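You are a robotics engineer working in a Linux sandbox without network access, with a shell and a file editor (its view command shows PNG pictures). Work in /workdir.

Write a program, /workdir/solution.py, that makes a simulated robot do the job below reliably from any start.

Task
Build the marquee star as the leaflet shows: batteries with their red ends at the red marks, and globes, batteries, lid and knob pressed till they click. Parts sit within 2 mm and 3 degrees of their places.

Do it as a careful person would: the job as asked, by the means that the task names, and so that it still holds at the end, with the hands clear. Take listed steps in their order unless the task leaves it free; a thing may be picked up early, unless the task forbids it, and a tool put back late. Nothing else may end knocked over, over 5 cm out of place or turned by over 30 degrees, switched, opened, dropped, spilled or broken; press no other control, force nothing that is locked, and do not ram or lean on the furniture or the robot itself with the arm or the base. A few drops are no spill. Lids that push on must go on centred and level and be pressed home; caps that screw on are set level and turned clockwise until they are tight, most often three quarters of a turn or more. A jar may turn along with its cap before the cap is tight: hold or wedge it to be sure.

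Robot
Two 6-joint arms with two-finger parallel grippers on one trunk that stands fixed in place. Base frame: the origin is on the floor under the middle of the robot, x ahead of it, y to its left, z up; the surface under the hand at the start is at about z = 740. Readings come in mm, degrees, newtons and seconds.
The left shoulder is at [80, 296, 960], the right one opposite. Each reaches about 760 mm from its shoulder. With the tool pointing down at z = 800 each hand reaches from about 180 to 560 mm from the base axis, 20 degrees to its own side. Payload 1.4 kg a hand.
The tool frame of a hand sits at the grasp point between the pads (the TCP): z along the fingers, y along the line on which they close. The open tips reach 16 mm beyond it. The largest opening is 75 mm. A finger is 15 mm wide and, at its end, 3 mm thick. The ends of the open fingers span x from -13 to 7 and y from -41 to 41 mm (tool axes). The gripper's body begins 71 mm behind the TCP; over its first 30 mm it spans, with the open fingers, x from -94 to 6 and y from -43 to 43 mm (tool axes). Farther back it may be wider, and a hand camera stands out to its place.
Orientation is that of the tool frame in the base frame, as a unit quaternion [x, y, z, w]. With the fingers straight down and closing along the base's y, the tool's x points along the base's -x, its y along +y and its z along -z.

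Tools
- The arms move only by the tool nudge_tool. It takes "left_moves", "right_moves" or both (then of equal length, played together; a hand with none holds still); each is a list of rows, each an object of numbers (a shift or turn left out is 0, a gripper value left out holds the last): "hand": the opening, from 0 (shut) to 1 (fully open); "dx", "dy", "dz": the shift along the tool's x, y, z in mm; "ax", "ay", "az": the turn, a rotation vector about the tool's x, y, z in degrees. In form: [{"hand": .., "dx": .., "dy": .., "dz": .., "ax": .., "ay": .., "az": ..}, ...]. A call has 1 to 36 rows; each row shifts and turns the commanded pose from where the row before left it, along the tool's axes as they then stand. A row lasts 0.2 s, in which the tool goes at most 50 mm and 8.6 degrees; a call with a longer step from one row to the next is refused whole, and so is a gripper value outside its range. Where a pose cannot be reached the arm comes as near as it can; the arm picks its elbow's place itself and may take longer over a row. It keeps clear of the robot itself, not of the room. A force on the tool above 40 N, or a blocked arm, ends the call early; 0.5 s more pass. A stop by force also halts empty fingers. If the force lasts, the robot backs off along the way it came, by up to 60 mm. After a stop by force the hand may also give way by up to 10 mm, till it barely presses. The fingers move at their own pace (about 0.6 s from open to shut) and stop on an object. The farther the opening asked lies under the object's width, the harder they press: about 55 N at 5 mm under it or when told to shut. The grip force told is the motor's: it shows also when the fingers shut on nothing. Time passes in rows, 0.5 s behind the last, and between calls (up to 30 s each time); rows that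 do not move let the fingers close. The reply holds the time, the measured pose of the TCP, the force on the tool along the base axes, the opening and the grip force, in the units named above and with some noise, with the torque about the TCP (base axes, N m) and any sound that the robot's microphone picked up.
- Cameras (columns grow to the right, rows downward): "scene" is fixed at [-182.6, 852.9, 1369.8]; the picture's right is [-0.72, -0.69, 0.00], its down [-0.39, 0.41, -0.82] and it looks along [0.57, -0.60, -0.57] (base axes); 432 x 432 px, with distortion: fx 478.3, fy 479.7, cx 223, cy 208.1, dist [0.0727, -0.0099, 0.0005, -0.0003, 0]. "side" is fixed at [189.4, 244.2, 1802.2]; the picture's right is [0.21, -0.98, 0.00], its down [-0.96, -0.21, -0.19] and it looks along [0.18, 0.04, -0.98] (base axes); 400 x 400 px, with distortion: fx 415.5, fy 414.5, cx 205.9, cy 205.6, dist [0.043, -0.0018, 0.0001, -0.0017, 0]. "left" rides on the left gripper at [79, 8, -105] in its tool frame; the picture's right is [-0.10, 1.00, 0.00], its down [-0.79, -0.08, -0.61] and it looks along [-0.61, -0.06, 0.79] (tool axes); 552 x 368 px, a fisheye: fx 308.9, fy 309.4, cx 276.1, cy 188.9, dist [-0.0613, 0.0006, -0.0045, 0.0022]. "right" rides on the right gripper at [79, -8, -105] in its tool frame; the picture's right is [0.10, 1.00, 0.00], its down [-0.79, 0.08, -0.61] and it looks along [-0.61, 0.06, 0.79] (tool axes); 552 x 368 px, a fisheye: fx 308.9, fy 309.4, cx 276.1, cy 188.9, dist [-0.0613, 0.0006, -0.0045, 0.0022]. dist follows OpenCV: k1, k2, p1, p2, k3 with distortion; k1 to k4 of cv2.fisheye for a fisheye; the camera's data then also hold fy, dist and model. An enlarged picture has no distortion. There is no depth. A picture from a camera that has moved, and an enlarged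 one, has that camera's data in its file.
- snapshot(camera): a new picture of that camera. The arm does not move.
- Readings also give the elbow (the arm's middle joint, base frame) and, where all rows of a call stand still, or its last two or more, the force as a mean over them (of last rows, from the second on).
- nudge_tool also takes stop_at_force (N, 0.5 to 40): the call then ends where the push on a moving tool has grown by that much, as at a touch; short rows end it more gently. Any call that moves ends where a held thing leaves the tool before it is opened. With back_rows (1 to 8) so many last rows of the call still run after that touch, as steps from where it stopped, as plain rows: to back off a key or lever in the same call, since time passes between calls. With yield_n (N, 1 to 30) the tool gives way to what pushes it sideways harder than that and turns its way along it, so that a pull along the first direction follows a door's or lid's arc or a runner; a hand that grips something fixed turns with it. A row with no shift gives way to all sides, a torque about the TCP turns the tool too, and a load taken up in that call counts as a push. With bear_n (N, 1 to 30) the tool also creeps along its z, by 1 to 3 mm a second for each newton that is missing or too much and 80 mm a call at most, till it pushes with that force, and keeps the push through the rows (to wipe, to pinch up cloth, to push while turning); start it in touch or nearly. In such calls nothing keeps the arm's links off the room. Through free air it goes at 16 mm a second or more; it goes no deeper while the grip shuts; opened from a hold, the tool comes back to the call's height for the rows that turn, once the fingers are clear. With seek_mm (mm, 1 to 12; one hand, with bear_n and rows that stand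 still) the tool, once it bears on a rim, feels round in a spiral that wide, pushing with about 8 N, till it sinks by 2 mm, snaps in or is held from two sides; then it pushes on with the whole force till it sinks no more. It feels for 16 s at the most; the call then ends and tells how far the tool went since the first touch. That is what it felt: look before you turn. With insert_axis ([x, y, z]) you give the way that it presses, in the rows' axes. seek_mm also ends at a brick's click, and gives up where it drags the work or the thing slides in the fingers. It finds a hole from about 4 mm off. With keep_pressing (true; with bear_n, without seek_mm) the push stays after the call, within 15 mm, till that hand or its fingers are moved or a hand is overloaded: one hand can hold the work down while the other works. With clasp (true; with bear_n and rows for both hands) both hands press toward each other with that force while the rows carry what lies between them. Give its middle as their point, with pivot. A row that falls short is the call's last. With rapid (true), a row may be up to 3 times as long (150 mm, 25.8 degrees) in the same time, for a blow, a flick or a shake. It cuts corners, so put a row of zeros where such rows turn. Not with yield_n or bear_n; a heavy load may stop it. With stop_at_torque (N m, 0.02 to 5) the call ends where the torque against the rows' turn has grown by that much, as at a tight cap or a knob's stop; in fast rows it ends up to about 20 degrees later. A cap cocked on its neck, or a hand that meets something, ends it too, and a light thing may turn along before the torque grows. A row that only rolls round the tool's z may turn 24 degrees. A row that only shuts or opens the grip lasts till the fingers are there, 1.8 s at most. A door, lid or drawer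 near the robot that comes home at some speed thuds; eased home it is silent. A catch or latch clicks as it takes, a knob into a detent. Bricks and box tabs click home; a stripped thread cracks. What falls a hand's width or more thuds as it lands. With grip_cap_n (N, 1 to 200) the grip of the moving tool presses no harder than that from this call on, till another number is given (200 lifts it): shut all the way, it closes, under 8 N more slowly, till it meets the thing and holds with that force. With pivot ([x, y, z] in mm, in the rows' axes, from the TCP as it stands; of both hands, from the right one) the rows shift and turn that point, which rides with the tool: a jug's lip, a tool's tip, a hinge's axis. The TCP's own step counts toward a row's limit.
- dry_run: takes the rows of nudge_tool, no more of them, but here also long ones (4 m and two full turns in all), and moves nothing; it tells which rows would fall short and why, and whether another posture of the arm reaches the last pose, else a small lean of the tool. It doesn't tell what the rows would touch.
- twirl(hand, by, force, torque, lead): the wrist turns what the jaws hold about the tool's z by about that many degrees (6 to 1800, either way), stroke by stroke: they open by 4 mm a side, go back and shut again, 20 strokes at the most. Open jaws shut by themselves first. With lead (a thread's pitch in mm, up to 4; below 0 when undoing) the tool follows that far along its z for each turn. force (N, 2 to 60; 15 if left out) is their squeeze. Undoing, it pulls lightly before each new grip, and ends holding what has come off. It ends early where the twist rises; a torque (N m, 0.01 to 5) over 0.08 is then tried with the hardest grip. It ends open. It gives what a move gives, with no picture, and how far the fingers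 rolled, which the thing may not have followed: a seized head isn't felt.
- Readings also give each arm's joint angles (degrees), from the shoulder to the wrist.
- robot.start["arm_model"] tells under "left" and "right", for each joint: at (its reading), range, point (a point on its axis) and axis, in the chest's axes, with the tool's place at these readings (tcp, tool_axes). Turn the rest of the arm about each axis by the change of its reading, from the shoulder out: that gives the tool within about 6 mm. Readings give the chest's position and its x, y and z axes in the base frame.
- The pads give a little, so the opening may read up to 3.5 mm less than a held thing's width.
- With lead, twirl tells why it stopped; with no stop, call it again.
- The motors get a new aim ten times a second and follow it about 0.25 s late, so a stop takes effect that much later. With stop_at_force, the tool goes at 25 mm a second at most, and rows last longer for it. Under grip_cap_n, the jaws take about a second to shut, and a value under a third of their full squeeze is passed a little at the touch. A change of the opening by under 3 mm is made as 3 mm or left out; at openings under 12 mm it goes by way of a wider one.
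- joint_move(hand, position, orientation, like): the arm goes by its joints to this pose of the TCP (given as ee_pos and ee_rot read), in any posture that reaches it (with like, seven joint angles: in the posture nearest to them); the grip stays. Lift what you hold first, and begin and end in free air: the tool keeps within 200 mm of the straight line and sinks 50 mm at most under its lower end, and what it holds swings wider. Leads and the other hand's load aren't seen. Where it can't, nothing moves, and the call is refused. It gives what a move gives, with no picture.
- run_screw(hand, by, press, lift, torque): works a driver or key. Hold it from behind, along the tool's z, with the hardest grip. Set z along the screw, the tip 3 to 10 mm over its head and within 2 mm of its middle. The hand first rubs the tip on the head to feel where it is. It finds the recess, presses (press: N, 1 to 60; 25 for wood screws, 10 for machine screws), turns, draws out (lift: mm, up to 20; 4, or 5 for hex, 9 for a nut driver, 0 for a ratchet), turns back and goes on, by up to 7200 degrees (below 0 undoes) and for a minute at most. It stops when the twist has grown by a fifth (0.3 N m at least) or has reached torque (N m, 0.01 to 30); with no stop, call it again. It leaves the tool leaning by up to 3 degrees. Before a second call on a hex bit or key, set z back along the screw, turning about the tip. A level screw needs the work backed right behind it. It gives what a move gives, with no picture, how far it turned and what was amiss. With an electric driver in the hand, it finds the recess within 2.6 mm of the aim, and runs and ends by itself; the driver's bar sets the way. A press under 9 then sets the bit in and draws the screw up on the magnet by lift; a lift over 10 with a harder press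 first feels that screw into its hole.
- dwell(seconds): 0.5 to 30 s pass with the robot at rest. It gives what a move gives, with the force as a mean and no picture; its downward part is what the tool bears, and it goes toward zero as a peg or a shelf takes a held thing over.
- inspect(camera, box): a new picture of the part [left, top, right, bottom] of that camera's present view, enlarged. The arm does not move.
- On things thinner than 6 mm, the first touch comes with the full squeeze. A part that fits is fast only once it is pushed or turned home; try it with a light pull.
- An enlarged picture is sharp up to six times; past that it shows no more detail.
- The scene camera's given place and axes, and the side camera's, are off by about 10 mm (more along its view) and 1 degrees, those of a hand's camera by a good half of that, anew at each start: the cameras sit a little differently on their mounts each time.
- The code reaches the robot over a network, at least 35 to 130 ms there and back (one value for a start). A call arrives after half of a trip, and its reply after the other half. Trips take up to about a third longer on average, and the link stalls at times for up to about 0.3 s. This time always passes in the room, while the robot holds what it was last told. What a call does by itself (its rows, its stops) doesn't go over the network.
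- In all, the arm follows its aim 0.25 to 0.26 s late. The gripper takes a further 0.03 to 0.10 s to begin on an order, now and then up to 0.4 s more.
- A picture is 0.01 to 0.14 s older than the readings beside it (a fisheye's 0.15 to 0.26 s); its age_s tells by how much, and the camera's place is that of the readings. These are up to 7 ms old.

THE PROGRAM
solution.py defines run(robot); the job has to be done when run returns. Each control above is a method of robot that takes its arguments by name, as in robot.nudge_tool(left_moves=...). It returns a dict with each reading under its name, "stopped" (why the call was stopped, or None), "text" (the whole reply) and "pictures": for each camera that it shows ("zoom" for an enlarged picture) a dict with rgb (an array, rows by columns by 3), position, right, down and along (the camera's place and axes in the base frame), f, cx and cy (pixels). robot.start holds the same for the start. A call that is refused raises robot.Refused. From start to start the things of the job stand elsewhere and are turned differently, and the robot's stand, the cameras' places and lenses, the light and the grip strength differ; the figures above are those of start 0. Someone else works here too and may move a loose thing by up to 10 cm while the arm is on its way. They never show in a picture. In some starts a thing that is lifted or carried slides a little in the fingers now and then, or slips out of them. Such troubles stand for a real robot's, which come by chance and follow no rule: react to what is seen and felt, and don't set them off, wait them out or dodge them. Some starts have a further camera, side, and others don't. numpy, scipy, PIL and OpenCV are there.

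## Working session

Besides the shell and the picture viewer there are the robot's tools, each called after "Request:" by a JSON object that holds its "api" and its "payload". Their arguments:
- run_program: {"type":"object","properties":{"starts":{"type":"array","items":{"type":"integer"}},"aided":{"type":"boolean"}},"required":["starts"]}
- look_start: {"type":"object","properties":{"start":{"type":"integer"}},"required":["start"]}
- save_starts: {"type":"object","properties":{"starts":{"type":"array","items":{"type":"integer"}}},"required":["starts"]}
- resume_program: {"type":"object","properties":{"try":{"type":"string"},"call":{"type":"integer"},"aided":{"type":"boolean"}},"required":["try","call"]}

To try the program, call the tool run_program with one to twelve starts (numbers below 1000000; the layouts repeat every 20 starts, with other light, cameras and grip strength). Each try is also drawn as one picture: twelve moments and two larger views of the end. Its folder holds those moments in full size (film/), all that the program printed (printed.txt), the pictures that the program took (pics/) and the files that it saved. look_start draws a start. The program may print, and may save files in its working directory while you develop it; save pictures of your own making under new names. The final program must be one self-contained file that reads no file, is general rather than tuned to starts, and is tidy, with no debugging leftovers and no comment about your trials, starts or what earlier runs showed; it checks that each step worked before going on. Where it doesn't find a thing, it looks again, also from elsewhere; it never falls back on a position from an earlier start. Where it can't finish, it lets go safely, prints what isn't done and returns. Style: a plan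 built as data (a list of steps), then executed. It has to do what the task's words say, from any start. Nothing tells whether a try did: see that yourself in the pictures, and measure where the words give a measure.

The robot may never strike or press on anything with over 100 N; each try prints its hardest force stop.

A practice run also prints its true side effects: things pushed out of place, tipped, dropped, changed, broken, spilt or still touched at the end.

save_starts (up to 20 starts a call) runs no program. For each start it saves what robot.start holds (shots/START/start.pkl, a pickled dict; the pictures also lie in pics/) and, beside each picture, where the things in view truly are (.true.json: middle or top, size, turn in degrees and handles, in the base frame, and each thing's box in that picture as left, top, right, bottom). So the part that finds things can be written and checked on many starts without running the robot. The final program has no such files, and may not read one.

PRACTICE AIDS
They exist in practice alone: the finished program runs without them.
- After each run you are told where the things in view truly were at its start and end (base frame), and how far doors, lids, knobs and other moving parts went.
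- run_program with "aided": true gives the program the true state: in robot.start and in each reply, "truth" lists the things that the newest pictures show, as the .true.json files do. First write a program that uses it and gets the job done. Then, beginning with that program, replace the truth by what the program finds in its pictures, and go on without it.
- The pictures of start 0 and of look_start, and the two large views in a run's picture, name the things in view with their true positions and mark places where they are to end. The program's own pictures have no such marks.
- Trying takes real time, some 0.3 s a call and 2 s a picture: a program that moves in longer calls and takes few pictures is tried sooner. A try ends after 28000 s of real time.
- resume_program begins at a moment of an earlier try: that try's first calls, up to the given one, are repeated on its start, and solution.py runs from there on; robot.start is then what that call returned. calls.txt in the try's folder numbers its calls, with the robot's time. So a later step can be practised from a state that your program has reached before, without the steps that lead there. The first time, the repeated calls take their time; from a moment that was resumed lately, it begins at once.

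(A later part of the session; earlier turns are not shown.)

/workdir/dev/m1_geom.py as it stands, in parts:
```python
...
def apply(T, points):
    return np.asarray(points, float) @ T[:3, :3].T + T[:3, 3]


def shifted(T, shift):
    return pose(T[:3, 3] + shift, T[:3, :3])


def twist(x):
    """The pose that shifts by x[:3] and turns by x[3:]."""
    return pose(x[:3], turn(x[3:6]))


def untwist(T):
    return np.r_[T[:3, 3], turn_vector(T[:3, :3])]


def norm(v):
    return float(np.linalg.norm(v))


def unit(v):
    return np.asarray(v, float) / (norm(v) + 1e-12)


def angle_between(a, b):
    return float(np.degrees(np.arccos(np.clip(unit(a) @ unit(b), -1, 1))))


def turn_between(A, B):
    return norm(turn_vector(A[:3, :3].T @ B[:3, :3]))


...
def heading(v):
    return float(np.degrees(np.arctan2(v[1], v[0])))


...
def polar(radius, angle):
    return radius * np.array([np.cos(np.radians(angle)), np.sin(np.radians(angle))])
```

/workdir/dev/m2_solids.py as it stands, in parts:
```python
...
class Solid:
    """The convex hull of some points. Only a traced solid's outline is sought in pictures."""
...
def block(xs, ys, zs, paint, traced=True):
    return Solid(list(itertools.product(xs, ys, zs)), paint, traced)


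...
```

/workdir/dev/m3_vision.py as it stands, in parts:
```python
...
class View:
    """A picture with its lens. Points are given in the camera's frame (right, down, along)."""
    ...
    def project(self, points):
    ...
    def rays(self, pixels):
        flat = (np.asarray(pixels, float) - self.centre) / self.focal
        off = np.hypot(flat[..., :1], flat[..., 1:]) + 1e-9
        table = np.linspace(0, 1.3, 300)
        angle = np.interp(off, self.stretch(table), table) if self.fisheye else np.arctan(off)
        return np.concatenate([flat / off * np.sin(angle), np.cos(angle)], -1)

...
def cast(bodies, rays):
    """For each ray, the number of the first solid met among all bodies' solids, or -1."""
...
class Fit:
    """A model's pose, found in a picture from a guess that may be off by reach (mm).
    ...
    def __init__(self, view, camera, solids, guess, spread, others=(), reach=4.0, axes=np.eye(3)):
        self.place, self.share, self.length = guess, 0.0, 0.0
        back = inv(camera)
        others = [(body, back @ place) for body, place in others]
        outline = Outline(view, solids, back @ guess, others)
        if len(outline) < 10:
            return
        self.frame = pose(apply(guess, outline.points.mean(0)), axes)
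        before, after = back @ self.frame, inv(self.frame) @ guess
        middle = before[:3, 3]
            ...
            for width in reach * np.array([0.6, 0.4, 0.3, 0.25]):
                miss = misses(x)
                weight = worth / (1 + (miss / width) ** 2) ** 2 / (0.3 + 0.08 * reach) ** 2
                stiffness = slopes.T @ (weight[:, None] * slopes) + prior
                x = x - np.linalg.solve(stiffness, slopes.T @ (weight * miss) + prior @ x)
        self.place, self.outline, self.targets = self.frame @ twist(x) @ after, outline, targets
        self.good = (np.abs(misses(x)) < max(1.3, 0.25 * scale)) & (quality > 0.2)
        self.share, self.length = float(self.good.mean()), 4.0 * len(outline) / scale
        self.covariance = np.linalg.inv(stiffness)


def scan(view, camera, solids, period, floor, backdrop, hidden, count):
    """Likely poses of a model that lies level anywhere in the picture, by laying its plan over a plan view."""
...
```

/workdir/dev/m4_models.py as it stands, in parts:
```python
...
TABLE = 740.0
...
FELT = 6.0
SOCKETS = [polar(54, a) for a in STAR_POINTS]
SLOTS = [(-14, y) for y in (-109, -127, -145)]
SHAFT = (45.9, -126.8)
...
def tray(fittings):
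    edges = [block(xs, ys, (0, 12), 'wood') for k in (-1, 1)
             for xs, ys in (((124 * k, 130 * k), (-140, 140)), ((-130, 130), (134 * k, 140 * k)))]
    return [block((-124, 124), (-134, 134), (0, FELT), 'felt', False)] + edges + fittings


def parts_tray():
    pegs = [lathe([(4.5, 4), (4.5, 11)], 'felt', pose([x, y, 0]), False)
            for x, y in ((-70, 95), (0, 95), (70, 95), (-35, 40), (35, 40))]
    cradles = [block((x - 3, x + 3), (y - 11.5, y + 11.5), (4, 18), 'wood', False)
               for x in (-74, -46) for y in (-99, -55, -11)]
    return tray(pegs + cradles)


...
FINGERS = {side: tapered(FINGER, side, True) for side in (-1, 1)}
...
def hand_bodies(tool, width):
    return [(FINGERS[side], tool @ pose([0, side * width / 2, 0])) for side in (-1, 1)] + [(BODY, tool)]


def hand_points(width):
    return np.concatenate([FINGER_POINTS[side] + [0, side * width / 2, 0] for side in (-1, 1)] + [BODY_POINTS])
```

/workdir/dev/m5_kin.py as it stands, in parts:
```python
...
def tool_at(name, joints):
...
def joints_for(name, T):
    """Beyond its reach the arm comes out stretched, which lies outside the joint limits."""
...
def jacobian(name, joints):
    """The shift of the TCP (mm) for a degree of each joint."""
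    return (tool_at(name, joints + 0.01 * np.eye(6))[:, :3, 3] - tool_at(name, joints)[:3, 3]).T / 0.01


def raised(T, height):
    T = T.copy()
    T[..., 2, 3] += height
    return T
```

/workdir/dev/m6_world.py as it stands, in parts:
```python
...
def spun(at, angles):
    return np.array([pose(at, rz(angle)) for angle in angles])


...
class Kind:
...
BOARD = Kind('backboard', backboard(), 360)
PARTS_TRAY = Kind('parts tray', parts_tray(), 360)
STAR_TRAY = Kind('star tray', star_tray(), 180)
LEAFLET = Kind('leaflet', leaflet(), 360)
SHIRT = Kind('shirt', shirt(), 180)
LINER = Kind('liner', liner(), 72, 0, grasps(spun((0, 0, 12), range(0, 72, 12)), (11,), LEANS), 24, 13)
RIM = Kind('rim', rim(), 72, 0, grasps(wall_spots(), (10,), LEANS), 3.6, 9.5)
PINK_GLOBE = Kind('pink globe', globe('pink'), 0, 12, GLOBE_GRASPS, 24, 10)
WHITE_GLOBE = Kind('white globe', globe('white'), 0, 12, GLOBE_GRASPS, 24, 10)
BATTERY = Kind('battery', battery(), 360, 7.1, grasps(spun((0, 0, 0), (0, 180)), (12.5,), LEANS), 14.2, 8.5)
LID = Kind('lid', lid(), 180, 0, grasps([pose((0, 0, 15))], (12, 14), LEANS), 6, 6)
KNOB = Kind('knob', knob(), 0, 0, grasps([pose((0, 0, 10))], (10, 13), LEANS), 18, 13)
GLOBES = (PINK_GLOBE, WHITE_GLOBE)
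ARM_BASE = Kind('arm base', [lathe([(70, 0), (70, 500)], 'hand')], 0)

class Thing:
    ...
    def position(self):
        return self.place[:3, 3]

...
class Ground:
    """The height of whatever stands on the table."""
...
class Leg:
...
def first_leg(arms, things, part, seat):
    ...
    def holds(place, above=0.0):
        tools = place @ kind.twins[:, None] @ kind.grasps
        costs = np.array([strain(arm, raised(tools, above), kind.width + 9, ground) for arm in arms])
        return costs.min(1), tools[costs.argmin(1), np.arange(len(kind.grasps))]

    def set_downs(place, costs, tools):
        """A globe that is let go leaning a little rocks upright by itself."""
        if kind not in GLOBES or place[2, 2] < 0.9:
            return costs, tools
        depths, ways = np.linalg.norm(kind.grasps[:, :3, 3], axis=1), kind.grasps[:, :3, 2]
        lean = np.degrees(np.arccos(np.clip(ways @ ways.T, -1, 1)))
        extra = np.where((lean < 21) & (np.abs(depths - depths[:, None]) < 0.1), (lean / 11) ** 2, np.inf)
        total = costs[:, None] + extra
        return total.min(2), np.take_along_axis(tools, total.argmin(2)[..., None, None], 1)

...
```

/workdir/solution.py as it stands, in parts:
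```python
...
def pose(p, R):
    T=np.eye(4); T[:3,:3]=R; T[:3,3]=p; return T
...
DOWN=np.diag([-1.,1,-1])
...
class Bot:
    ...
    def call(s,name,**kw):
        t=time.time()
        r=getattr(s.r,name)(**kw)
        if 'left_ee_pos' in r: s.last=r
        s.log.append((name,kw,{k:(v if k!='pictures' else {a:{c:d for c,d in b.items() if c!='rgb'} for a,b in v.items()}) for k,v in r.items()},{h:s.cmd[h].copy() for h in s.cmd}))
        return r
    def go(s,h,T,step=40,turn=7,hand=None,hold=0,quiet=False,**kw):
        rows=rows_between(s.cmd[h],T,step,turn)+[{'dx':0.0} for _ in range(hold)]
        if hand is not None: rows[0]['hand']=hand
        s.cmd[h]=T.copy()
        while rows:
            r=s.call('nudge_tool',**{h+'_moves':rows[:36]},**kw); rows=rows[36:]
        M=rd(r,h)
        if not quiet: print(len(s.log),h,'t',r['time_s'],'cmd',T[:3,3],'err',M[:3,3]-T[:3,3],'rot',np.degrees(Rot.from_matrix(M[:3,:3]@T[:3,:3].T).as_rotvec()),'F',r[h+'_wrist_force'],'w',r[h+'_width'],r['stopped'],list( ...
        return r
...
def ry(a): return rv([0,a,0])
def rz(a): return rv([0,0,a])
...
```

```bash
cd /workdir; cat > dev/m7_arm.py <<'E'
# ----------------------------------------------------------------------------
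# An arm. Its joints are soft and stick, so rows are worked out joint by joint
# ----------------------------------------------------------------------------

OPEN = 75.0
DEAD_BAND = np.array([0.25, 0.65, 0.4, 0.35, 0.38, 0.35])      # degrees that a moving joint trails its aim
STIFFNESS = np.array([1200, 1100, 1200, 400, 200, 200])        # N mm a degree
LIFT = np.array([0, -1, 0, 1, 0, 0])
PARKED = np.array([-55, 5, 105, 70, 90, 0])


class Trouble(Exception):
    """Something did not go as planned; the step begins again with a look."""


def camera_of(picture):
    axes = np.array([picture[axis] for axis in ('right', 'down', 'along')]).T
    return pose(picture['position'], Rotation.from_matrix(axes).as_matrix())


class Arm:
    """bias is what the true joint angles have over their readings, mount the camera's pose in the tool's frame."""

    def __init__(self, robot, name):
        self.robot, self.name, self.bias, self.load = robot, name, np.zeros(6), None
        self.read(robot.start)
        self.aim = self.readings.copy()
        self.lens = View(robot.start['pictures'][name])
        self.mount = self.told_mount = inv(self.tool) @ camera_of(robot.start['pictures'][name])

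    @property
    def joints(self):
        return self.readings + self.bias

    @property
    def tool(self):
        return tool_at(self.name, self.joints)

    @property
    def camera(self):
        return self.tool @ self.mount

    def room(self, joints):
        return np.minimum(joints - JOINT_LIMITS[0], JOINT_LIMITS[1] - joints) - np.abs(self.bias)

    def read(self, reply):
        angles = np.delete(reply[f'{self.name}_joint angles'], 2)
        J, miss = jacobian(self.name, angles), reply[f'{self.name}_ee_pos'] - tool_at(self.name, angles)[:3, 3]
        self.readings = angles + J.T @ np.linalg.solve(J @ J.T + 11 * np.eye(3), miss)
        self.width = reply[f'{self.name}_width']
        self.force = np.array(reply.get(f'{self.name}_mean force', reply[f'{self.name}_wrist_force']))

    def follow(self, path, width=None):
        """Play one row for each set of joint angles. Tells whether a click was heard."""
        aims = np.vstack([self.aim, np.array(path) - self.bias])
        rows = [dict(zip(('dx', 'dy', 'dz', 'ax', 'ay', 'az'), untwist(inv(a) @ b).tolist()))
                for a, b in itertools.pairwise(tool_at(self.name, aims))]
        if width is not None:
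            rows[0]['hand'] = float(np.clip(width / OPEN, 0, 1))
        clicked = False
        for first in range(0, len(rows), 36):
            reply = self.robot.nudge_tool(**{f'{self.name}_moves': rows[first:first + 36]})
            self.read(reply)
            clicked |= 'click' in reply['text']
            if reply['stopped']:
                self.aim = self.readings.copy()
                raise Trouble(reply['stopped'])
        self.aim = aims[-1]
        return clicked

    def hold(self, rows=2, width=None):
        return self.follow([self.aim + self.bias] * rows, width)

    def steps(self, corners, pace):
        """Rows from the present aim through some joint angles, none longer than pace (mm)."""
        path = []
        for a, b in itertools.pairwise([self.aim + self.bias, *corners]):
            tools = tool_at(self.name, np.linspace(a, b, 9))
            longest = max(max(norm(B[:3, 3] - A[:3, 3]), 5.5 * turn_between(A, B)) for A, B in itertools.pairwise(tools))
            path += list(np.linspace(a, b, int(np.ceil(8 * longest / pace - 0.01)) + 1)[1:])
        return path

    def way(self, goal, ground):
        """Rows to some joint angles by the lowest arch that clears everything."""
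        points = hand_points(self.width)
        if self.load:
            part, grasp = self.load
            points = np.r_[points, apply(inv(grasp), part.kind.points)]
        arches = []
        for lift in (0, 2, 4, 7, 10, 14, 20, 28):
            corners = [self.joints, self.joints + lift * LIFT, goal + lift * LIFT, goal]
            tools = tool_at(self.name, np.concatenate([np.linspace(a, b, n) for (a, b), n in
                                                       zip(itertools.pairwise(corners), (4, 60, 4))]))
            gaps, = ground.gaps(tools, points, (14,))
            slack = [gaps[end] + 0.3 * np.linalg.norm(tools[:, :3, 3] - tools[end, :3, 3], axis=1) for end in (0, -1)]
            arches.append((max((np.minimum(np.minimum(*slack), 20) - 4 - gaps).max(), 0), lift, corners))
            if arches[-1][0] == 0:
                break
        return self.steps(min(arches, key=lambda arch: arch[:2])[2][1:], 30 if self.load else 44)

    def travel(self, goal, ground, width=None):
        self.follow(self.way(goal, ground) + [goal], width)
        self.aim = self.readings + np.clip(self.aim - self.readings, -DEAD_BAND, DEAD_BAND)

    def descent(self, tool, height):
        """The joint angles along a plumb line down to a pose, and the lead that keeps the joints moving there."""
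        heights = np.r_[np.arange(height, 9, -9), np.arange(min(height, 9), 0, -3), 0]
        line = joints_for(self.name, np.array([raised(tool, h) for h in heights]))
        side = np.where(joints_for(self.name, raised(tool, 4)) - line[-1] > 1e-6, -1, 1)
        return line, side * DEAD_BAND

    def approach(self, tool, height, ground=None, width=None):
        """Come down on a pose from a height, with a run-up, so that each joint always arrives from the same side."""
        line, lead = self.descent(tool, height)
        run_up = line[-1] - np.sign(lead) * np.maximum(np.sign(lead) * (line[-1] - line[0]), 0.6)
        path = self.way(run_up - lead, ground) if ground else self.steps([run_up - lead], 20)
        path += [run_up - lead, run_up + lead, (run_up + line[0]) / 2 + lead, *(line + lead), line[-1] + lead]
        self.follow(path + [path[-1]], width)
        lag = self.aim - self.readings - lead
        self.aim = self.aim - (1.0 if ground else 0.6) * lag

    def miss(self, tool, point=(0, 0, 0)):
        """By how much a point that rides with the tool is off from where it would be at that pose."""
        return apply(self.tool, point) - apply(tool, point)

    def settle(self, tool, height, within, point=(0, 0, 0), width=None, tries=5):
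        """Approach a pose till the hand has come to rest close enough to it."""
        for attempt in range(tries):
            self.approach(tool, height if attempt == 0 else 8, width=width)
            miss = self.miss(tool, point)
            if max(norm(miss[:2]), 0.5 * abs(miss[2])) < within * (1 + 0.25 * attempt):
                return
        if norm(miss) > 4:
            raise Trouble('the hand does not get to its place')

    def plumb(self, height, width=None):
        """Go straight up or down from where the hand is."""
        start, moved = self.joints, np.array([0, 1, 1, 1, 0, 0], bool)
        heights = np.linspace(0, 1, int(abs(height) / 6) + 3) ** (1.5 if height > 0 else 1) * height
        line = joints_for(self.name, np.array([raised(self.tool, h) for h in heights]))
        lead = np.sign(line[1] - start) * DEAD_BAND
        path = np.where(moved, line + lead, self.aim + self.bias)
        return self.follow([*self.steps([path[0]], 20), *path[1:], path[-1]], width)

    def bear(self, force, point=(0, 0, 0), rows=4):
        """Push with a force (N, base axes) at a point that rides with the tool, or relax if it is nought."""
        ends = apply(self.tool, point), *(apply(T, point) for T in tool_at(self.name, self.joints + 0.01 * np.eye(6)))
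        torques = (np.array(ends[1:]) - ends[0]) @ force / np.radians(0.01)
        goal = self.joints + torques / STIFFNESS + DEAD_BAND * np.tanh(torques / STIFFNESS / DEAD_BAND)
        return self.follow([*np.linspace(self.aim + self.bias, goal, rows + 1)[1:], goal, goal])

    def grip(self, width):
        self.hold(5, width)

    def picture(self, points=None):
        """A picture from the hand, enlarged on some points if given, and its camera's pose."""
        if points is not None:
            pixels = self.lens.project(apply(inv(self.camera), points))
            low, high = (np.clip(end, 0, self.lens.size) for end in (pixels.min(0), pixels.max(0)))
            half = np.clip((high - low).max() / 2, 46, self.lens.size / 2)
            middle = np.clip((low + high) / 2, half, self.lens.size - half)
            box = np.r_[middle - half, middle + half].astype(int).tolist()
        for _ in range(3):
            if points is None:
                picture = self.robot.snapshot(camera=self.name)['pictures'][self.name]
            else:
                picture = self.robot.inspect(camera=self.name, box=box)['pictures']['zoom']
            offset = inv(tool_at(self.name, self.readings) @ self.told_mount) @ camera_of(picture)
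            if norm(offset[:3, 3]) < 0.8:
                break
            self.hold()
        return View(picture), self.camera @ offset


E
cat > dev/m8_look.py <<'E'
# ----------------------------------------------------------------------------
# Finding the things, and learning how the arms err
# ----------------------------------------------------------------------------

STOCK = {BOARD: 1, LEAFLET: 1, PARTS_TRAY: 1, STAR_TRAY: 1, SHIRT: 1, LINER: 1, RIM: 1, BATTERY: 3, LID: 1,
         PINK_GLOBE: 2, WHITE_GLOBE: 3, KNOB: 1}
SUPPORTS = (BOARD, PARTS_TRAY, STAR_TRAY)
SEARCH_GRID = np.mgrid[150:700:30, -570:810:30, TABLE:TABLE + 1].reshape(3, -1).T
TIPS = np.array([[0, -OPEN / 2, 14], [0, OPEN / 2, 14]])
BOARD_MARKS = np.array([(*at, 10) for at in (*SOCKETS, *SLOTS, SHAFT, *(polar(100, a) for a in STAR_POINTS))])
BIAS_SPREAD = np.array([0.7, 0.7, 1.0, 3.0, 1.5, 2.5])
MOUNT_SPREAD = np.array([5, 5, 7, 0.5, 0.5, 0.5])


def around(points, margin):
    return np.concatenate([points + margin * step for step in np.r_[np.eye(3), -np.eye(3)]])


def hand_mask(arm, view):
    """Where the open hand hides the view of its own camera."""
    columns, rows = view.size // 4
    pixels = np.mgrid[:rows, :columns].reshape(2, -1).T[:, ::-1] * 4 + 1.5
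    hit = cast(hand_bodies(inv(arm.mount), OPEN), view.rays(pixels)).reshape(rows, columns) >= 0
    return cv2.resize(cv2.dilate(hit.astype(np.uint8), np.ones((5, 5))), view.size) > 0


def lookouts(arm, ground):
    """Joint angles at which the hand is high and free."""
    tools = np.array([pose([*SHOULDERS[arm.name][:2] + polar(reach, bearing), z], rz(bearing + yaw) @ ry(lean) @ DOWN)
                      for reach in (230, 300, 380) for bearing in range(-70, 71, 20) for z in (860, 950)
                      for yaw in (-90, -45, 0, 45, 90) for lean in (15, -10, -35, -60)])
    joints = joints_for(arm.name, tools)
    return joints[(arm.room(joints).min(1) > 5) & (ground.gaps(tools, hand_points(OPEN), (25,))[0] > 30)]


def sights(arm, joints, points):
    """How well each point is seen from each set of joint angles, from 0 to 1."""
    cameras = tool_at(arm.name, joints) @ arm.mount
    lines = points - cameras[:, None, :3, 3]
    pixels, distance = arm.lens.project(lines @ cameras[:, :3, :3]), np.linalg.norm(lines, axis=2)
    seen = arm.lens.holds(pixels, 15)
    seen[seen] = ~hand_mask(arm, arm.lens)[tuple(pixels[seen].astype(int).T[::-1])]
    return seen * np.minimum(280 / distance, 1) ** 2 * np.clip(-lines[..., 2] / distance * 3 - 1.3, 0, 1)


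def calibrate(arm, sightings, fingertips, board):
    """Fit the arm's bias and mount, and the backboard's place, to what its camera saw. Gives that place."""
    def unpack(x):
        return x[:6], arm.told_mount @ twist(x[6:12]), board @ pose([*x[12:14], 0], rz(x[14]))

    def misses(x):
        bias, mount, place = unpack(x)
        middle = pose([0, -40, 0])
        parts = [untwist(inv(place @ middle) @ tool_at(arm.name, readings + bias) @ mount @ seen @ middle)
                 / [0.8, 0.8, 0.8, 0.3, 0.3, 0.2] for readings, seen in sightings]
        parts += [(apply(mount, seen) - TIPS).ravel() / 0.4 for seen in fingertips]
        return np.concatenate([*parts, x[:12] / np.r_[BIAS_SPREAD, MOUNT_SPREAD], x[12:] / freedom])

    freedom = np.array([0.5, 0.5, 0.1]) if arm.shares_board else np.array([50, 50, 10])
    x = least_squares(misses, np.zeros(15)).x
    result = least_squares(misses, x, loss='soft_l1', f_scale=2.0)
    arm.bias, arm.mount, place = unpack(result.x)
    note(f'{arm.name}: bias {arm.bias}, mount {result.x[6:12]}, rms {np.sqrt(np.mean(result.fun ** 2)):.2f}')
    return place


def lying(centre, tilt, bearing):
    return pose(centre, rz(bearing) @ ry(tilt))


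class Bench:
    """The two arms and what they have found."""

    def __init__(self, robot):
        self.arms, self.things = [Arm(robot, name) for name in SIDES], []
        self.busy, self.cleared = None, False

    def found(self, kind):
        return [thing for thing in self.things if thing.kind is kind]

    @property
    def board(self):
        return self.found(BOARD)[0]

    def ground(self, *but):
        """While the leaflet isn't found, the far half of the table counts as taken."""
        things = [t for t in self.things if t not in but]
        return Ground(things if self.cleared else things + [Thing(FAR_HALF, pose([0, 0, TABLE]))])

    def use(self, arm):
        """Only one arm works at a time; the other waits at its own side."""
        for other in self.arms:
            if other is not arm and np.abs(other.joints - PARKED).max() > 8:
                other.travel(PARKED, self.ground(), OPEN)
        return arm

    def fit(self, arm, shot, solids, guess, spread, reach, but=(), axes=np.eye(3)):
        others = [t.body for t in self.things if t not in but] + hand_bodies(arm.tool, arm.width)
        fit = Fit(*shot, solids, guess, spread, others, reach, axes)
        if 0.3 < fit.share < 0.8:
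            again = Fit(*shot, solids, fit.place, spread, others, reach / 2, axes)
            fit = again if again.support > fit.support else fit
        return fit

    def fit_globe(self, arm, shot, kind, guess, reach, but=()):
        """First the ball, then the way its neck points."""
        ball = self.fit(arm, shot, kind.solids[:1], guess, [reach, reach, 3, 1, 1, 1], reach, but)
        if ball.share < 0.35:
            return ball
        centre = ball.place[:3, 3]
        guesses = [pose(centre)] + [lying(centre, tilt, bearing) for tilt, step in ((90, 20), (125, 30), (55, 60))
                                    for bearing in range(0, 360, step)]
        fits = [self.fit(arm, shot, kind.solids, g, [1, 1, 2, 8, 8, 15], 1.5, but) for g in guesses]
        tilts = np.array([angle_between(f.place[:3, 2], UP) for f in fits])
        odd = np.minimum(np.minimum(tilts, np.abs(tilts - 90)), 30)
        return fits[np.argmax([f.support for f in fits] - 0.25 * odd)]

    def fit_resting(self, arm, shot, kind, guess, reach, but=()):
        if kind in GLOBES:
            return self.fit_globe(arm, shot, kind, guess, reach, but)
        height, tilt = {LINER: (4, 4), BATTERY: (4, 2), LEAFLET: (1, 2), SHIRT: (5, 1)}.get(kind, (2, 1))
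        return self.fit(arm, shot, kind.solids, guess, [reach, reach, height, tilt, tilt, 10], reach, but)

    def candidates(self, arm, shot, kind):
        """Places in a whole picture at which a thing of this kind may lie."""
        if kind is LEAFLET:
            return [self.board.place @ pose([0, y, 0], rz(yaw)) for y in range(130, 260, 25) for yaw in (-8, 0, 8)]
        solids = kind.solids[:1] if kind in GLOBES else kind.solids
        floor = TABLE + {LINER: 29, BATTERY: 19}.get(kind, 0 if kind in (*SUPPORTS, SHIRT) else FELT + kind.rest)
        backdrops = ['table'] if kind in (*SUPPORTS, SHIRT) else ['felt', 'table']
        hits = [hit for backdrop in backdrops for hit in
                scan(*shot, solids, min(kind.period, 180) if kind is PARTS_TRAY else kind.period, floor, backdrop,
                     hand_mask(arm, shot[0]), 3 if kind.radius > 60 else 14)]
        return [place for _, place in sorted(hits, key=lambda hit: -hit[0])]

    def taken(self, kind, place, camera):
        """Whether something known already accounts for what is seen at a place."""
        if kind.radius > 60:
            rivals = self.found(kind) + [t for t in self.things if t.kind in SUPPORTS and kind in SUPPORTS]
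            return any(norm(t.position - place[:3, 3]) < 150 for t in rivals)
        rivals = [t for t in self.things if t.kind not in (PARTS_TRAY, STAR_TRAY)]
        if kind is not LID:
            rivals = [t for t in rivals if t.kind.radius < 60 or t.kind in (LEAFLET, SHIRT)]
        middle = apply(place, kind.points.mean(0) * (kind not in GLOBES))
        return cast([t.body for t in rivals and [Thing(t.kind, shifted(t.place, -camera[:3, 3])) for t in rivals]],
                    unit(middle - camera[:3, 3])[None])[0] >= 0

    def examine(self, arm, wanted):
        """Take a picture, and check on an enlarged one whatever looks like a thing that is still missing."""
        shot = arm.picture()
        for kind in wanted:
            if len(self.found(kind)) == STOCK[kind]:
                continue
            reach, solids = np.clip(kind.radius / 5, 5, 22), kind.solids[:1] if kind in GLOBES else kind.solids
            height = 12 if kind is BOARD and not self.found(LEAFLET) else 4
            fits = [self.fit(arm, shot, solids, place, [reach, reach, height, height / 4, height / 4, 10], reach)
                    for place in self.candidates(arm, shot, kind) if not self.taken(kind, place, shot[1])]
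            misses = 0
            for rough in sorted(fits, key=lambda fit: -fit.support):
                if len(self.found(kind)) == STOCK[kind] or misses == 3:
                    break
                if rough.share < 0.45 or rough.length < 2 * kind.radius or self.taken(kind, rough.place, shot[1]):
                    continue
                misses += not self.confirm(arm, kind, rough.place, shot if kind is LEAFLET else None)

    def confirm(self, arm, kind, place, shot=None):
        shot = shot or arm.picture(around(apply(place, kind.points), 14))
        guesses = [(kind, place)]
        if kind in (PARTS_TRAY, STAR_TRAY):
            guesses = [(tray, place @ twin) for tray in (PARTS_TRAY, STAR_TRAY) if not self.found(tray)
                       for twin in spun((0, 0, 0), range(0, tray.period, 90))]
        fits = [(self.fit_resting(arm, shot, k, guess, np.clip(k.radius / 10, 4, 14)), k) for k, guess in guesses]
        fit, kind = max(fits, key=lambda pair: pair[0].support)
        good = fit.share > (0.55 if kind in (LEAFLET, SHIRT) else 0.68) and fit.length > 3 * kind.radius
        note(f'confirm {kind.name} {good} share {fit.share:.2f} length {fit.length:.0f} at {fit.place[:3, 3]}', fit=fit)
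        if good:
            self.things.append(Thing(kind, fit.place))
        return good

    def search(self, wanted, needed, middle, spread, looks):
        """Look from wherever the most is left to see round a middle, till all that is needed is found."""
        weights = np.exp(-0.5 * (((SEARCH_GRID[:, :2] - middle) / spread) ** 2).sum(1))
        visited = []
        for _ in range(looks):
            if all(len(self.found(kind)) == STOCK[kind] for kind in needed):
                break
            options = []
            for arm in self.arms:
                joints = lookouts(arm, self.ground())
                seen = sights(arm, joints, SEARCH_GRID)
                worth = seen @ weights / (1 + np.abs(joints - arm.joints).max(1) / 500)
                for name, earlier in visited:
                    worth *= 1 - (name == arm.name) * 0.8 * np.exp(-np.abs(joints - earlier).max(1) / 30)
                options.append((worth.max(), arm, joints[worth.argmax()], seen[worth.argmax()]))
            _, arm, joints, seen = max(options, key=lambda option: option[0])
            self.use(arm).travel(joints, self.ground(), OPEN)
            arm.hold()
            self.examine(arm, wanted)
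            self.cleared |= bool(self.found(LEAFLET))
            weights *= 1 - 0.85 * seen
            visited.append((arm.name, joints))

    def learn(self, arm):
        """Look at the backboard and the fingertips from several sides to learn where the hand truly is."""
        sightings, fingertips = [], []
        joints = lookouts(arm, self.ground())
        seen = sights(arm, joints, apply(self.board.place, BOARD_MARKS)).mean(1)
        joints = joints[seen > 0.55 * seen.max()]
        apart = 100 * seen[seen > 0.55 * seen.max()]
        for _ in range(10):
            goal = joints[apart.argmax()]
            distances = np.linalg.norm((joints - goal) * [1, 1, 1, 1, 1, 0.5], axis=1)
            apart = np.minimum(apart, distances) if sightings else distances
            self.use(arm).travel(goal, self.ground(), OPEN)
            arm.hold()
            doubt = (30, 14, 8)[min(len(sightings), 2)]
            shot = arm.picture(around(apply(self.board.place, BOARD_MARKS), doubt + 10))
            fit = max((self.fit(arm, shot, BOARD.solids, shifted(self.board.place, step), [30, 30, 30, 4, 4, 4], doubt,
                                [self.board]) for step in around(np.zeros((1, 3)), doubt / 3)), key=lambda f: f.support)
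            note(f'board from {arm.name}: share {fit.share:.2f} length {fit.length:.0f}', fit=fit)
            if fit.share < 0.7 or fit.length < 500:
                continue
            sightings.append((arm.readings, inv(arm.camera) @ fit.place))
            if len(sightings) > 1 and len(fingertips) < 2:
                fingertips += self.fingertips(arm)
            self.board.place = calibrate(arm, sightings, fingertips, self.board.place)
            if len(sightings) >= 6 and fingertips:
                return
        raise Trouble(f'the {arm.name} camera does not get a clear view of the backboard and the fingertips')

    def fingertips(self, arm):
        """Where the open fingertips are in the camera's frame; nothing if they don't stand out."""
        solids = [Solid(s.points + [0, side * arm.width / 2, 0], s.paint, s.traced)
                  for side in (-1, 1) for s in FINGERS[side]]
        shot = arm.picture(around(apply(arm.tool, TIPS), 16))
        others = [t.body for t in self.things]
        fit = max((Fit(*shot, solids, arm.tool @ pose(step), [8, 8, 8, 1, 1, 2], others, 10, arm.tool[:3, :3])
                   for step in around(np.zeros((1, 3)), 4)), key=lambda f: f.support)
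        note(f'fingertips share {fit.share:.2f} length {fit.length:.0f} {untwist(inv(arm.tool) @ fit.place)}', fit=fit)
        return [apply(inv(arm.camera) @ fit.place, TIPS)] if fit.share > 0.8 else []

    def survey(self):
        for arm in self.arms:
            self.examine(arm, [BOARD])
        self.search([BOARD], [BOARD], (400, 150), (200, 250), 8)
        if not self.found(BOARD):
            raise Trouble('the backboard is not in sight')
        self.board.place = pose([*self.board.position[:2], TABLE], rz(heading(self.board.place[:3, 0])))
        for arm in self.arms:
            arm.shares_board = arm is not self.arms[0]
            self.learn(arm)
        self.search(STOCK, [kind for kind in STOCK if kind is not SHIRT], self.board.position[:2] + [40, -60], (200, 380), 9)
        self.cleared = True


E
python3 - <<'E'
s=open('/workdir/dev/m6_world.py').read()
s=s.replace("ARM_BASE = Kind(","FAR_HALF = Kind('far half', [Solid([(x, y, z) for x, z in ((470, 0), (850, 0), (600, 270), (850, 270))\n                                    for y in (-300, 650)], 'white')], 0)\nARM_BASE = Kind(")
s=s.replace("(lean / 11) ** 2","(lean / 14) ** 2")
open('/workdir/dev/m6_world.py','w').write(s)
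s=open('/workdir/dev/m3_vision.py').read()
s=s.replace("self.place, self.share, self.length = guess, 0.0, 0.0","self.place, self.share, self.length, self.support = guess, 0.0, 0.0, -np.inf")
s=s.replace("        self.covariance = np.linalg.inv(stiffness)","        self.support = (2 * self.share - 1) * self.length\n        self.covariance, self.shot = np.linalg.inv(stiffness), (view, camera)")
open('/workdir/dev/m3_vision.py','w').write(s)
s=open('/workdir/dev/m4_models.py').read()
s=s.replace("""    cradles = [block((x - 3, x + 3), (y - 11.5, y + 11.5), (4, 18), 'wood', False)
               for x in (-74, -46) for y in (-99, -55, -11)]""","""    cradles = [block((x - 3, x + 3), (y + 7.5 * k, y + 11.5 * k), (FELT, 18), 'wood')
               for x in (-74, -46) for y in (-99, -55, -11) for k in (-1, 1)]""")
open('/workdir/dev/m4_models.py','w').write(s)
E
cat > dev/harness.py <<'E'


# ---- dev harness
import builtins, pickle, time, traceback
np.set_printoptions(precision=2, suppress=True, linewidth=220)
_out=open('out.txt','w'); _n=[0]; _log=[]; _t=[0.0]; _t0=time.time()
def print(*a): builtins.print(*a,file=_out,flush=True)
def note(text, fit=None):
    tag=''
    if fit is not None and fit.length:
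        view,camera=fit.shot; _n[0]+=1; tag=f' [f{_n[0]:03d}]'
        im=(255*(view.image/255.)**0.7).astype(np.uint8)[:,:,::-1].copy()
        for u,ok in zip(view.project(apply(inv(camera)@fit.place,fit.outline.points)),fit.good): cv2.circle(im,tuple(np.int32((u+.5)*8-4)),7,(0,255,0) if ok else (0,0,255),-1,cv2.LINE_AA,3)
        cv2.putText(im,text[:60],(3,im.shape[0]-6),cv2.FONT_HERSHEY_SIMPLEX,0.5,(0,255,255),1,cv2.LINE_AA)
        cv2.imwrite(f'f{_n[0]:03d}.jpg',im,[cv2.IMWRITE_JPEG_QUALITY,85])
        _log.append(('fit',dict(n=_n[0],text=text,camera=camera,place=fit.place,call=_calls[0]),None))
    print(f'{_calls[0]:4d} {_t[0]:6.1f} {text}{tag}')
_calls=[0]
class _Spy:
    def __init__(s,r): s._r=r; s.start=r.start; s.Refused=r.Refused
    def __getattr__(s,name):
        def f(**kw):
            r=getattr(s._r,name)(**kw); _calls[0]+=1; _t[0]=r.get('time_s',_t[0])
            _log.append((name,kw,{k:(v if k!='pictures' else {a:{c:d for c,d in b.items() if c!='rgb'} for a,b in v.items()}) for k,v in r.items()}))
            odd=[l for l in r['text'].split('\n') if not l.startswith(('time_s','left_','right_','chest','left j','right j')) and 'of its own' not in l]
            if odd and name=='nudge_tool': note('REPLY '+' / '.join(odd))
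            return r
        return f
def dump(bench,name='state.pkl'):
    pickle.dump(dict(things=[(t.kind.name,t.place,t.seat) for t in bench.things],arms=[(a.bias,a.mount,a.told_mount,a.aim) for a in bench.arms],calls=_calls[0]),open(name,'wb'))
def run(robot):
    try: main(_Spy(robot))
    except BaseException: print(traceback.format_exc()); builtins.print(traceback.format_exc()[-600:])
    print('real',time.time()-_t0,'cpu',time.process_time())
    pickle.dump(_log,open('log.pkl','wb'))
E
cat > dev/x1.py <<'E'
def main(robot):
    b=Bench(robot)
    try: b.survey()
    finally:
        dump(b)
        for t in b.things: print(t.kind.name,t.position,'yaw %.0f'%heading(t.place[:3,0]),'axis',t.place[:3,2])
    # the leaflet's last panel
    L=b.found(LEAFLET)
    if L:
        b.use(None)
        S=robot.start['pictures']['scene']; v=View(S); u=v.project(apply(inv(camera_of(S))@L[0].place,[[150,35,70]]))[0]
        u=np.clip(u,40,392); robot.inspect(camera='scene',box=[int(x) for x in (*(u-40),*(u+40))])
E
cat > build.py <<'E'
import sys,glob
s=''.join(open(f).read() for f in sorted(glob.glob('dev/m[0-9]*.py')))
if len(sys.argv)>1: s+=open('dev/harness.py').read()+open(f'dev/{sys.argv[1]}.py').read()
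open('solution.py','w').write(s); compile(s,'solution.py','exec'); print(len(s.splitlines()),'lines')
E
python3 build.py x1; python3 -m pyflakes solution.py 2>&1 | head
```

```text
1280 lines
python3.13: No module named pyflakes
```

Request:
{"api": "run_program", "payload": {"starts": [0,3,5]}}

```text
start 0: the program ran to its end; ended at 331 s after 326 calls; force stops 0; side effects: none; picture: runs/009_start0/film.png
truly, at the start (base frame, mm): star backboard middle [445.0, 291.0, 751.0], turned -96.0 degrees; glitter liner middle [444.0, 577.0, 775.0], turned -83.0 degrees; star rim middle [445.0, 577.0, 759.0], turned -83.0 degrees; white globe middle [502.0, 121.0, 758.0], turned 145.0 degrees; pink globe middle [514.0, 41.0, 758.0], turned -167.0 degrees; white globe middle [557.0, -65.0, 758.0], turned -52.0 degrees; white globe middle [472.0, 50.0, 761.0], turned -89.0 degrees; pink globe middle [454.0, -2.0, 758.0], turned 62.0 degrees; battery middle [333.0, 72.0, 760.0], turned -89.0 degrees; battery middle [377.0, 73.0, 760.0], turned -89.0 degrees; battery middle [421.0, 74.0, 760.0], turned -89.0 degrees; battery lid middle [356.0, -42.0, 755.0], turned -89.0 degrees; dimmer knob middle [408.0, -34.0, 754.0], turned -69.0 degrees; globe tray middle [433.0, 14.0, 749.0], turned -89.0 degrees; star tray middle [439.0, 577.0, 753.0], turned -83.0 degrees; marquee leaflet middle [713.0, 282.0, 873.0], turned -92.0 degrees
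truly, at the end (base frame, mm): star backboard middle [445.0, 291.0, 751.0], turned -96.0 degrees; glitter liner middle [444.0, 577.0, 775.0], turned -83.0 degrees; star rim middle [445.0, 577.0, 759.0], turned -83.0 degrees; white globe middle [502.0, 121.0, 758.0], turned 145.0 degrees; pink globe middle [514.0, 41.0, 758.0], turned -167.0 degrees; white globe middle [557.0, -65.0, 758.0], turned -52.0 degrees; white globe middle [472.0, 50.0, 761.0], turned -89.0 degrees; pink globe middle [454.0, -2.0, 758.0], turned 62.0 degrees; battery middle [333.0, 72.0, 760.0], turned -89.0 degrees; battery middle [377.0, 73.0, 760.0], turned -89.0 degrees; battery middle [421.0, 74.0, 760.0], turned -89.0 degrees; battery lid middle [356.0, -42.0, 755.0], turned -89.0 degrees; dimmer knob middle [408.0, -34.0, 754.0], turned -69.0 degrees; star tray middle [439.0, 577.0, 753.0], turned -83.0 degrees

start 3: the program ran to its end; ended at 343 s after 338 calls; force stops 0; side effects: none; picture: runs/009_start3/film.png
truly, at the start (base frame, mm): star backboard middle [468.0, 95.0, 751.0], turned -90.0 degrees; glitter liner middle [477.0, 374.0, 781.0], turned -77.0 degrees; star rim middle [489.0, 380.0, 759.0], turned -124.0 degrees; white globe middle [608.0, -108.0, 758.0], turned 151.0 degrees; pink globe middle [589.0, -163.0, 758.0], turned 88.0 degrees; white globe middle [565.0, -358.0, 753.0], turned -13.0 degrees; white globe middle [553.0, -105.0, 758.0], turned 138.0 degrees; pink globe middle [528.0, -205.0, 758.0], turned -132.0 degrees; battery middle [396.0, -135.0, 760.0], turned -90.0 degrees; battery middle [440.0, -135.0, 760.0], turned -90.0 degrees; battery middle [484.0, -135.0, 760.0], turned -90.0 degrees; battery lid middle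 [404.0, -233.0, 755.0], turned 14.0 degrees; dimmer knob middle [472.0, -222.0, 754.0], turned 98.0 degrees; globe tray middle [495.0, -195.0, 749.0], turned -90.0 degrees; star tray middle [474.0, 374.0, 753.0], turned -82.0 degrees; marquee leaflet middle [757.0, 88.0, 873.0], turned -89.0 degrees
truly, at the end (base frame, mm): star backboard middle [468.0, 95.0, 751.0], turned -90.0 degrees; glitter liner middle [477.0, 374.0, 781.0], turned -77.0 degrees; star rim middle [489.0, 380.0, 759.0], turned -124.0 degrees; white globe middle [608.0, -108.0, 758.0], turned 151.0 degrees; pink globe middle [589.0, -163.0, 758.0], turned 88.0 degrees; white globe middle [565.0, -358.0, 753.0], turned -13.0 degrees; white globe middle [553.0, -105.0, 758.0], turned 138.0 degrees; pink globe middle [528.0, -205.0, 758.0], turned -132.0 degrees; battery middle [396.0, -135.0, 760.0], turned -90.0 degrees; battery middle [440.0, -135.0, 760.0], turned -90.0 degrees; battery middle [484.0, -135.0, 760.0], turned -90.0 degrees; battery lid middle [404.0, -233.0, 755.0], turned 14.0 degrees; dimmer knob middle [472.0, -222.0, 754.0], turned 98.0 degrees; star tray middle [474.0, 374.0, 753.0], turned -82.0 degrees

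start 5: the program ran to its end; ended at 93 s after 72 calls; force stops 0; side effects: none; picture: runs/009_start5/film.png
truly, at the start (base frame, mm): star backboard middle [353.0, 127.0, 751.0], turned -89.0 degrees; glitter liner middle [380.0, 448.0, 775.0], turned -87.0 degrees; star rim middle [381.0, 448.0, 759.0], turned -87.0 degrees; white globe middle [482.0, -61.0, 759.0], turned -147.0 degrees; pink globe middle [561.0, -174.0, 752.0], turned 2.0 degrees; white globe middle [512.0, -393.0, 752.0], turned 83.0 degrees; white globe middle [404.0, -137.0, 758.0], turned -161.0 degrees; pink globe middle [446.0, -203.0, 758.0], turned 99.0 degrees; battery middle [296.0, -85.0, 760.0], turned -90.0 degrees; battery middle [340.0, -85.0, 760.0], turned -90.0 degrees; battery middle [384.0, -85.0, 760.0], turned -90.0 degrees; battery lid middle [317.0, -200.0, 755.0], turned -90.0 degrees; dimmer knob middle [381.0, -243.0, 754.0], turned -116.0 degrees; globe tray middle [395.0, -145.0, 749.0], turned -90.0 degrees; marquee leaflet middle [693.0, 136.0, 873.0], turned -98.0 degrees; star tray middle [376.0, 447.0, 753.0], turned -87.0 degrees
truly, at the end (base frame, mm): star backboard middle [353.0, 127.0, 751.0], turned -89.0 degrees; glitter liner middle [380.0, 448.0, 775.0], turned -87.0 degrees; star rim middle [381.0, 448.0, 759.0], turned -87.0 degrees; white globe middle [482.0, -61.0, 759.0], turned -147.0 degrees; pink globe middle [561.0, -174.0, 752.0], turned 2.0 degrees; white globe middle [512.0, -393.0, 752.0], turned 83.0 degrees; white globe middle [404.0, -137.0, 758.0], turned -161.0 degrees; pink globe middle [446.0, -203.0, 758.0], turned 99.0 degrees; battery middle [296.0, -85.0, 760.0], turned -90.0 degrees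; battery middle [340.0, -85.0, 760.0], turned -90.0 degrees; battery middle [384.0, -85.0, 760.0], turned -90.0 degrees; battery lid middle [317.0, -200.0, 755.0], turned -90.0 degrees; dimmer knob middle [381.0, -243.0, 754.0], turned -116.0 degrees; globe tray middle [395.0, -145.0, 749.0], turned -90.0 degrees; star tray middle [376.0, 447.0, 753.0], turned -87.0 degrees
Traceback (most recent call last):
  File "solution.py", line 1265, in run
    try: main(_Spy(robot))
         ~~~~^^^^^^^^^^^^^
  File "solution.py", line 1271, in main
    try: b.survey()
         ~~~~~~~~^^
  File "solution.py", line 1229, in survey
    self.learn(arm)
    ~~~~~~~~~~^^^^^
  File "solution.py", line 1207, in learn
    raise Trouble(f'the {arm.name} camera does not get a clear view of the backboard and the fingertips')
<run_path>.Trouble: the right camera does not get a clear view of the backboard and the fingertips
```

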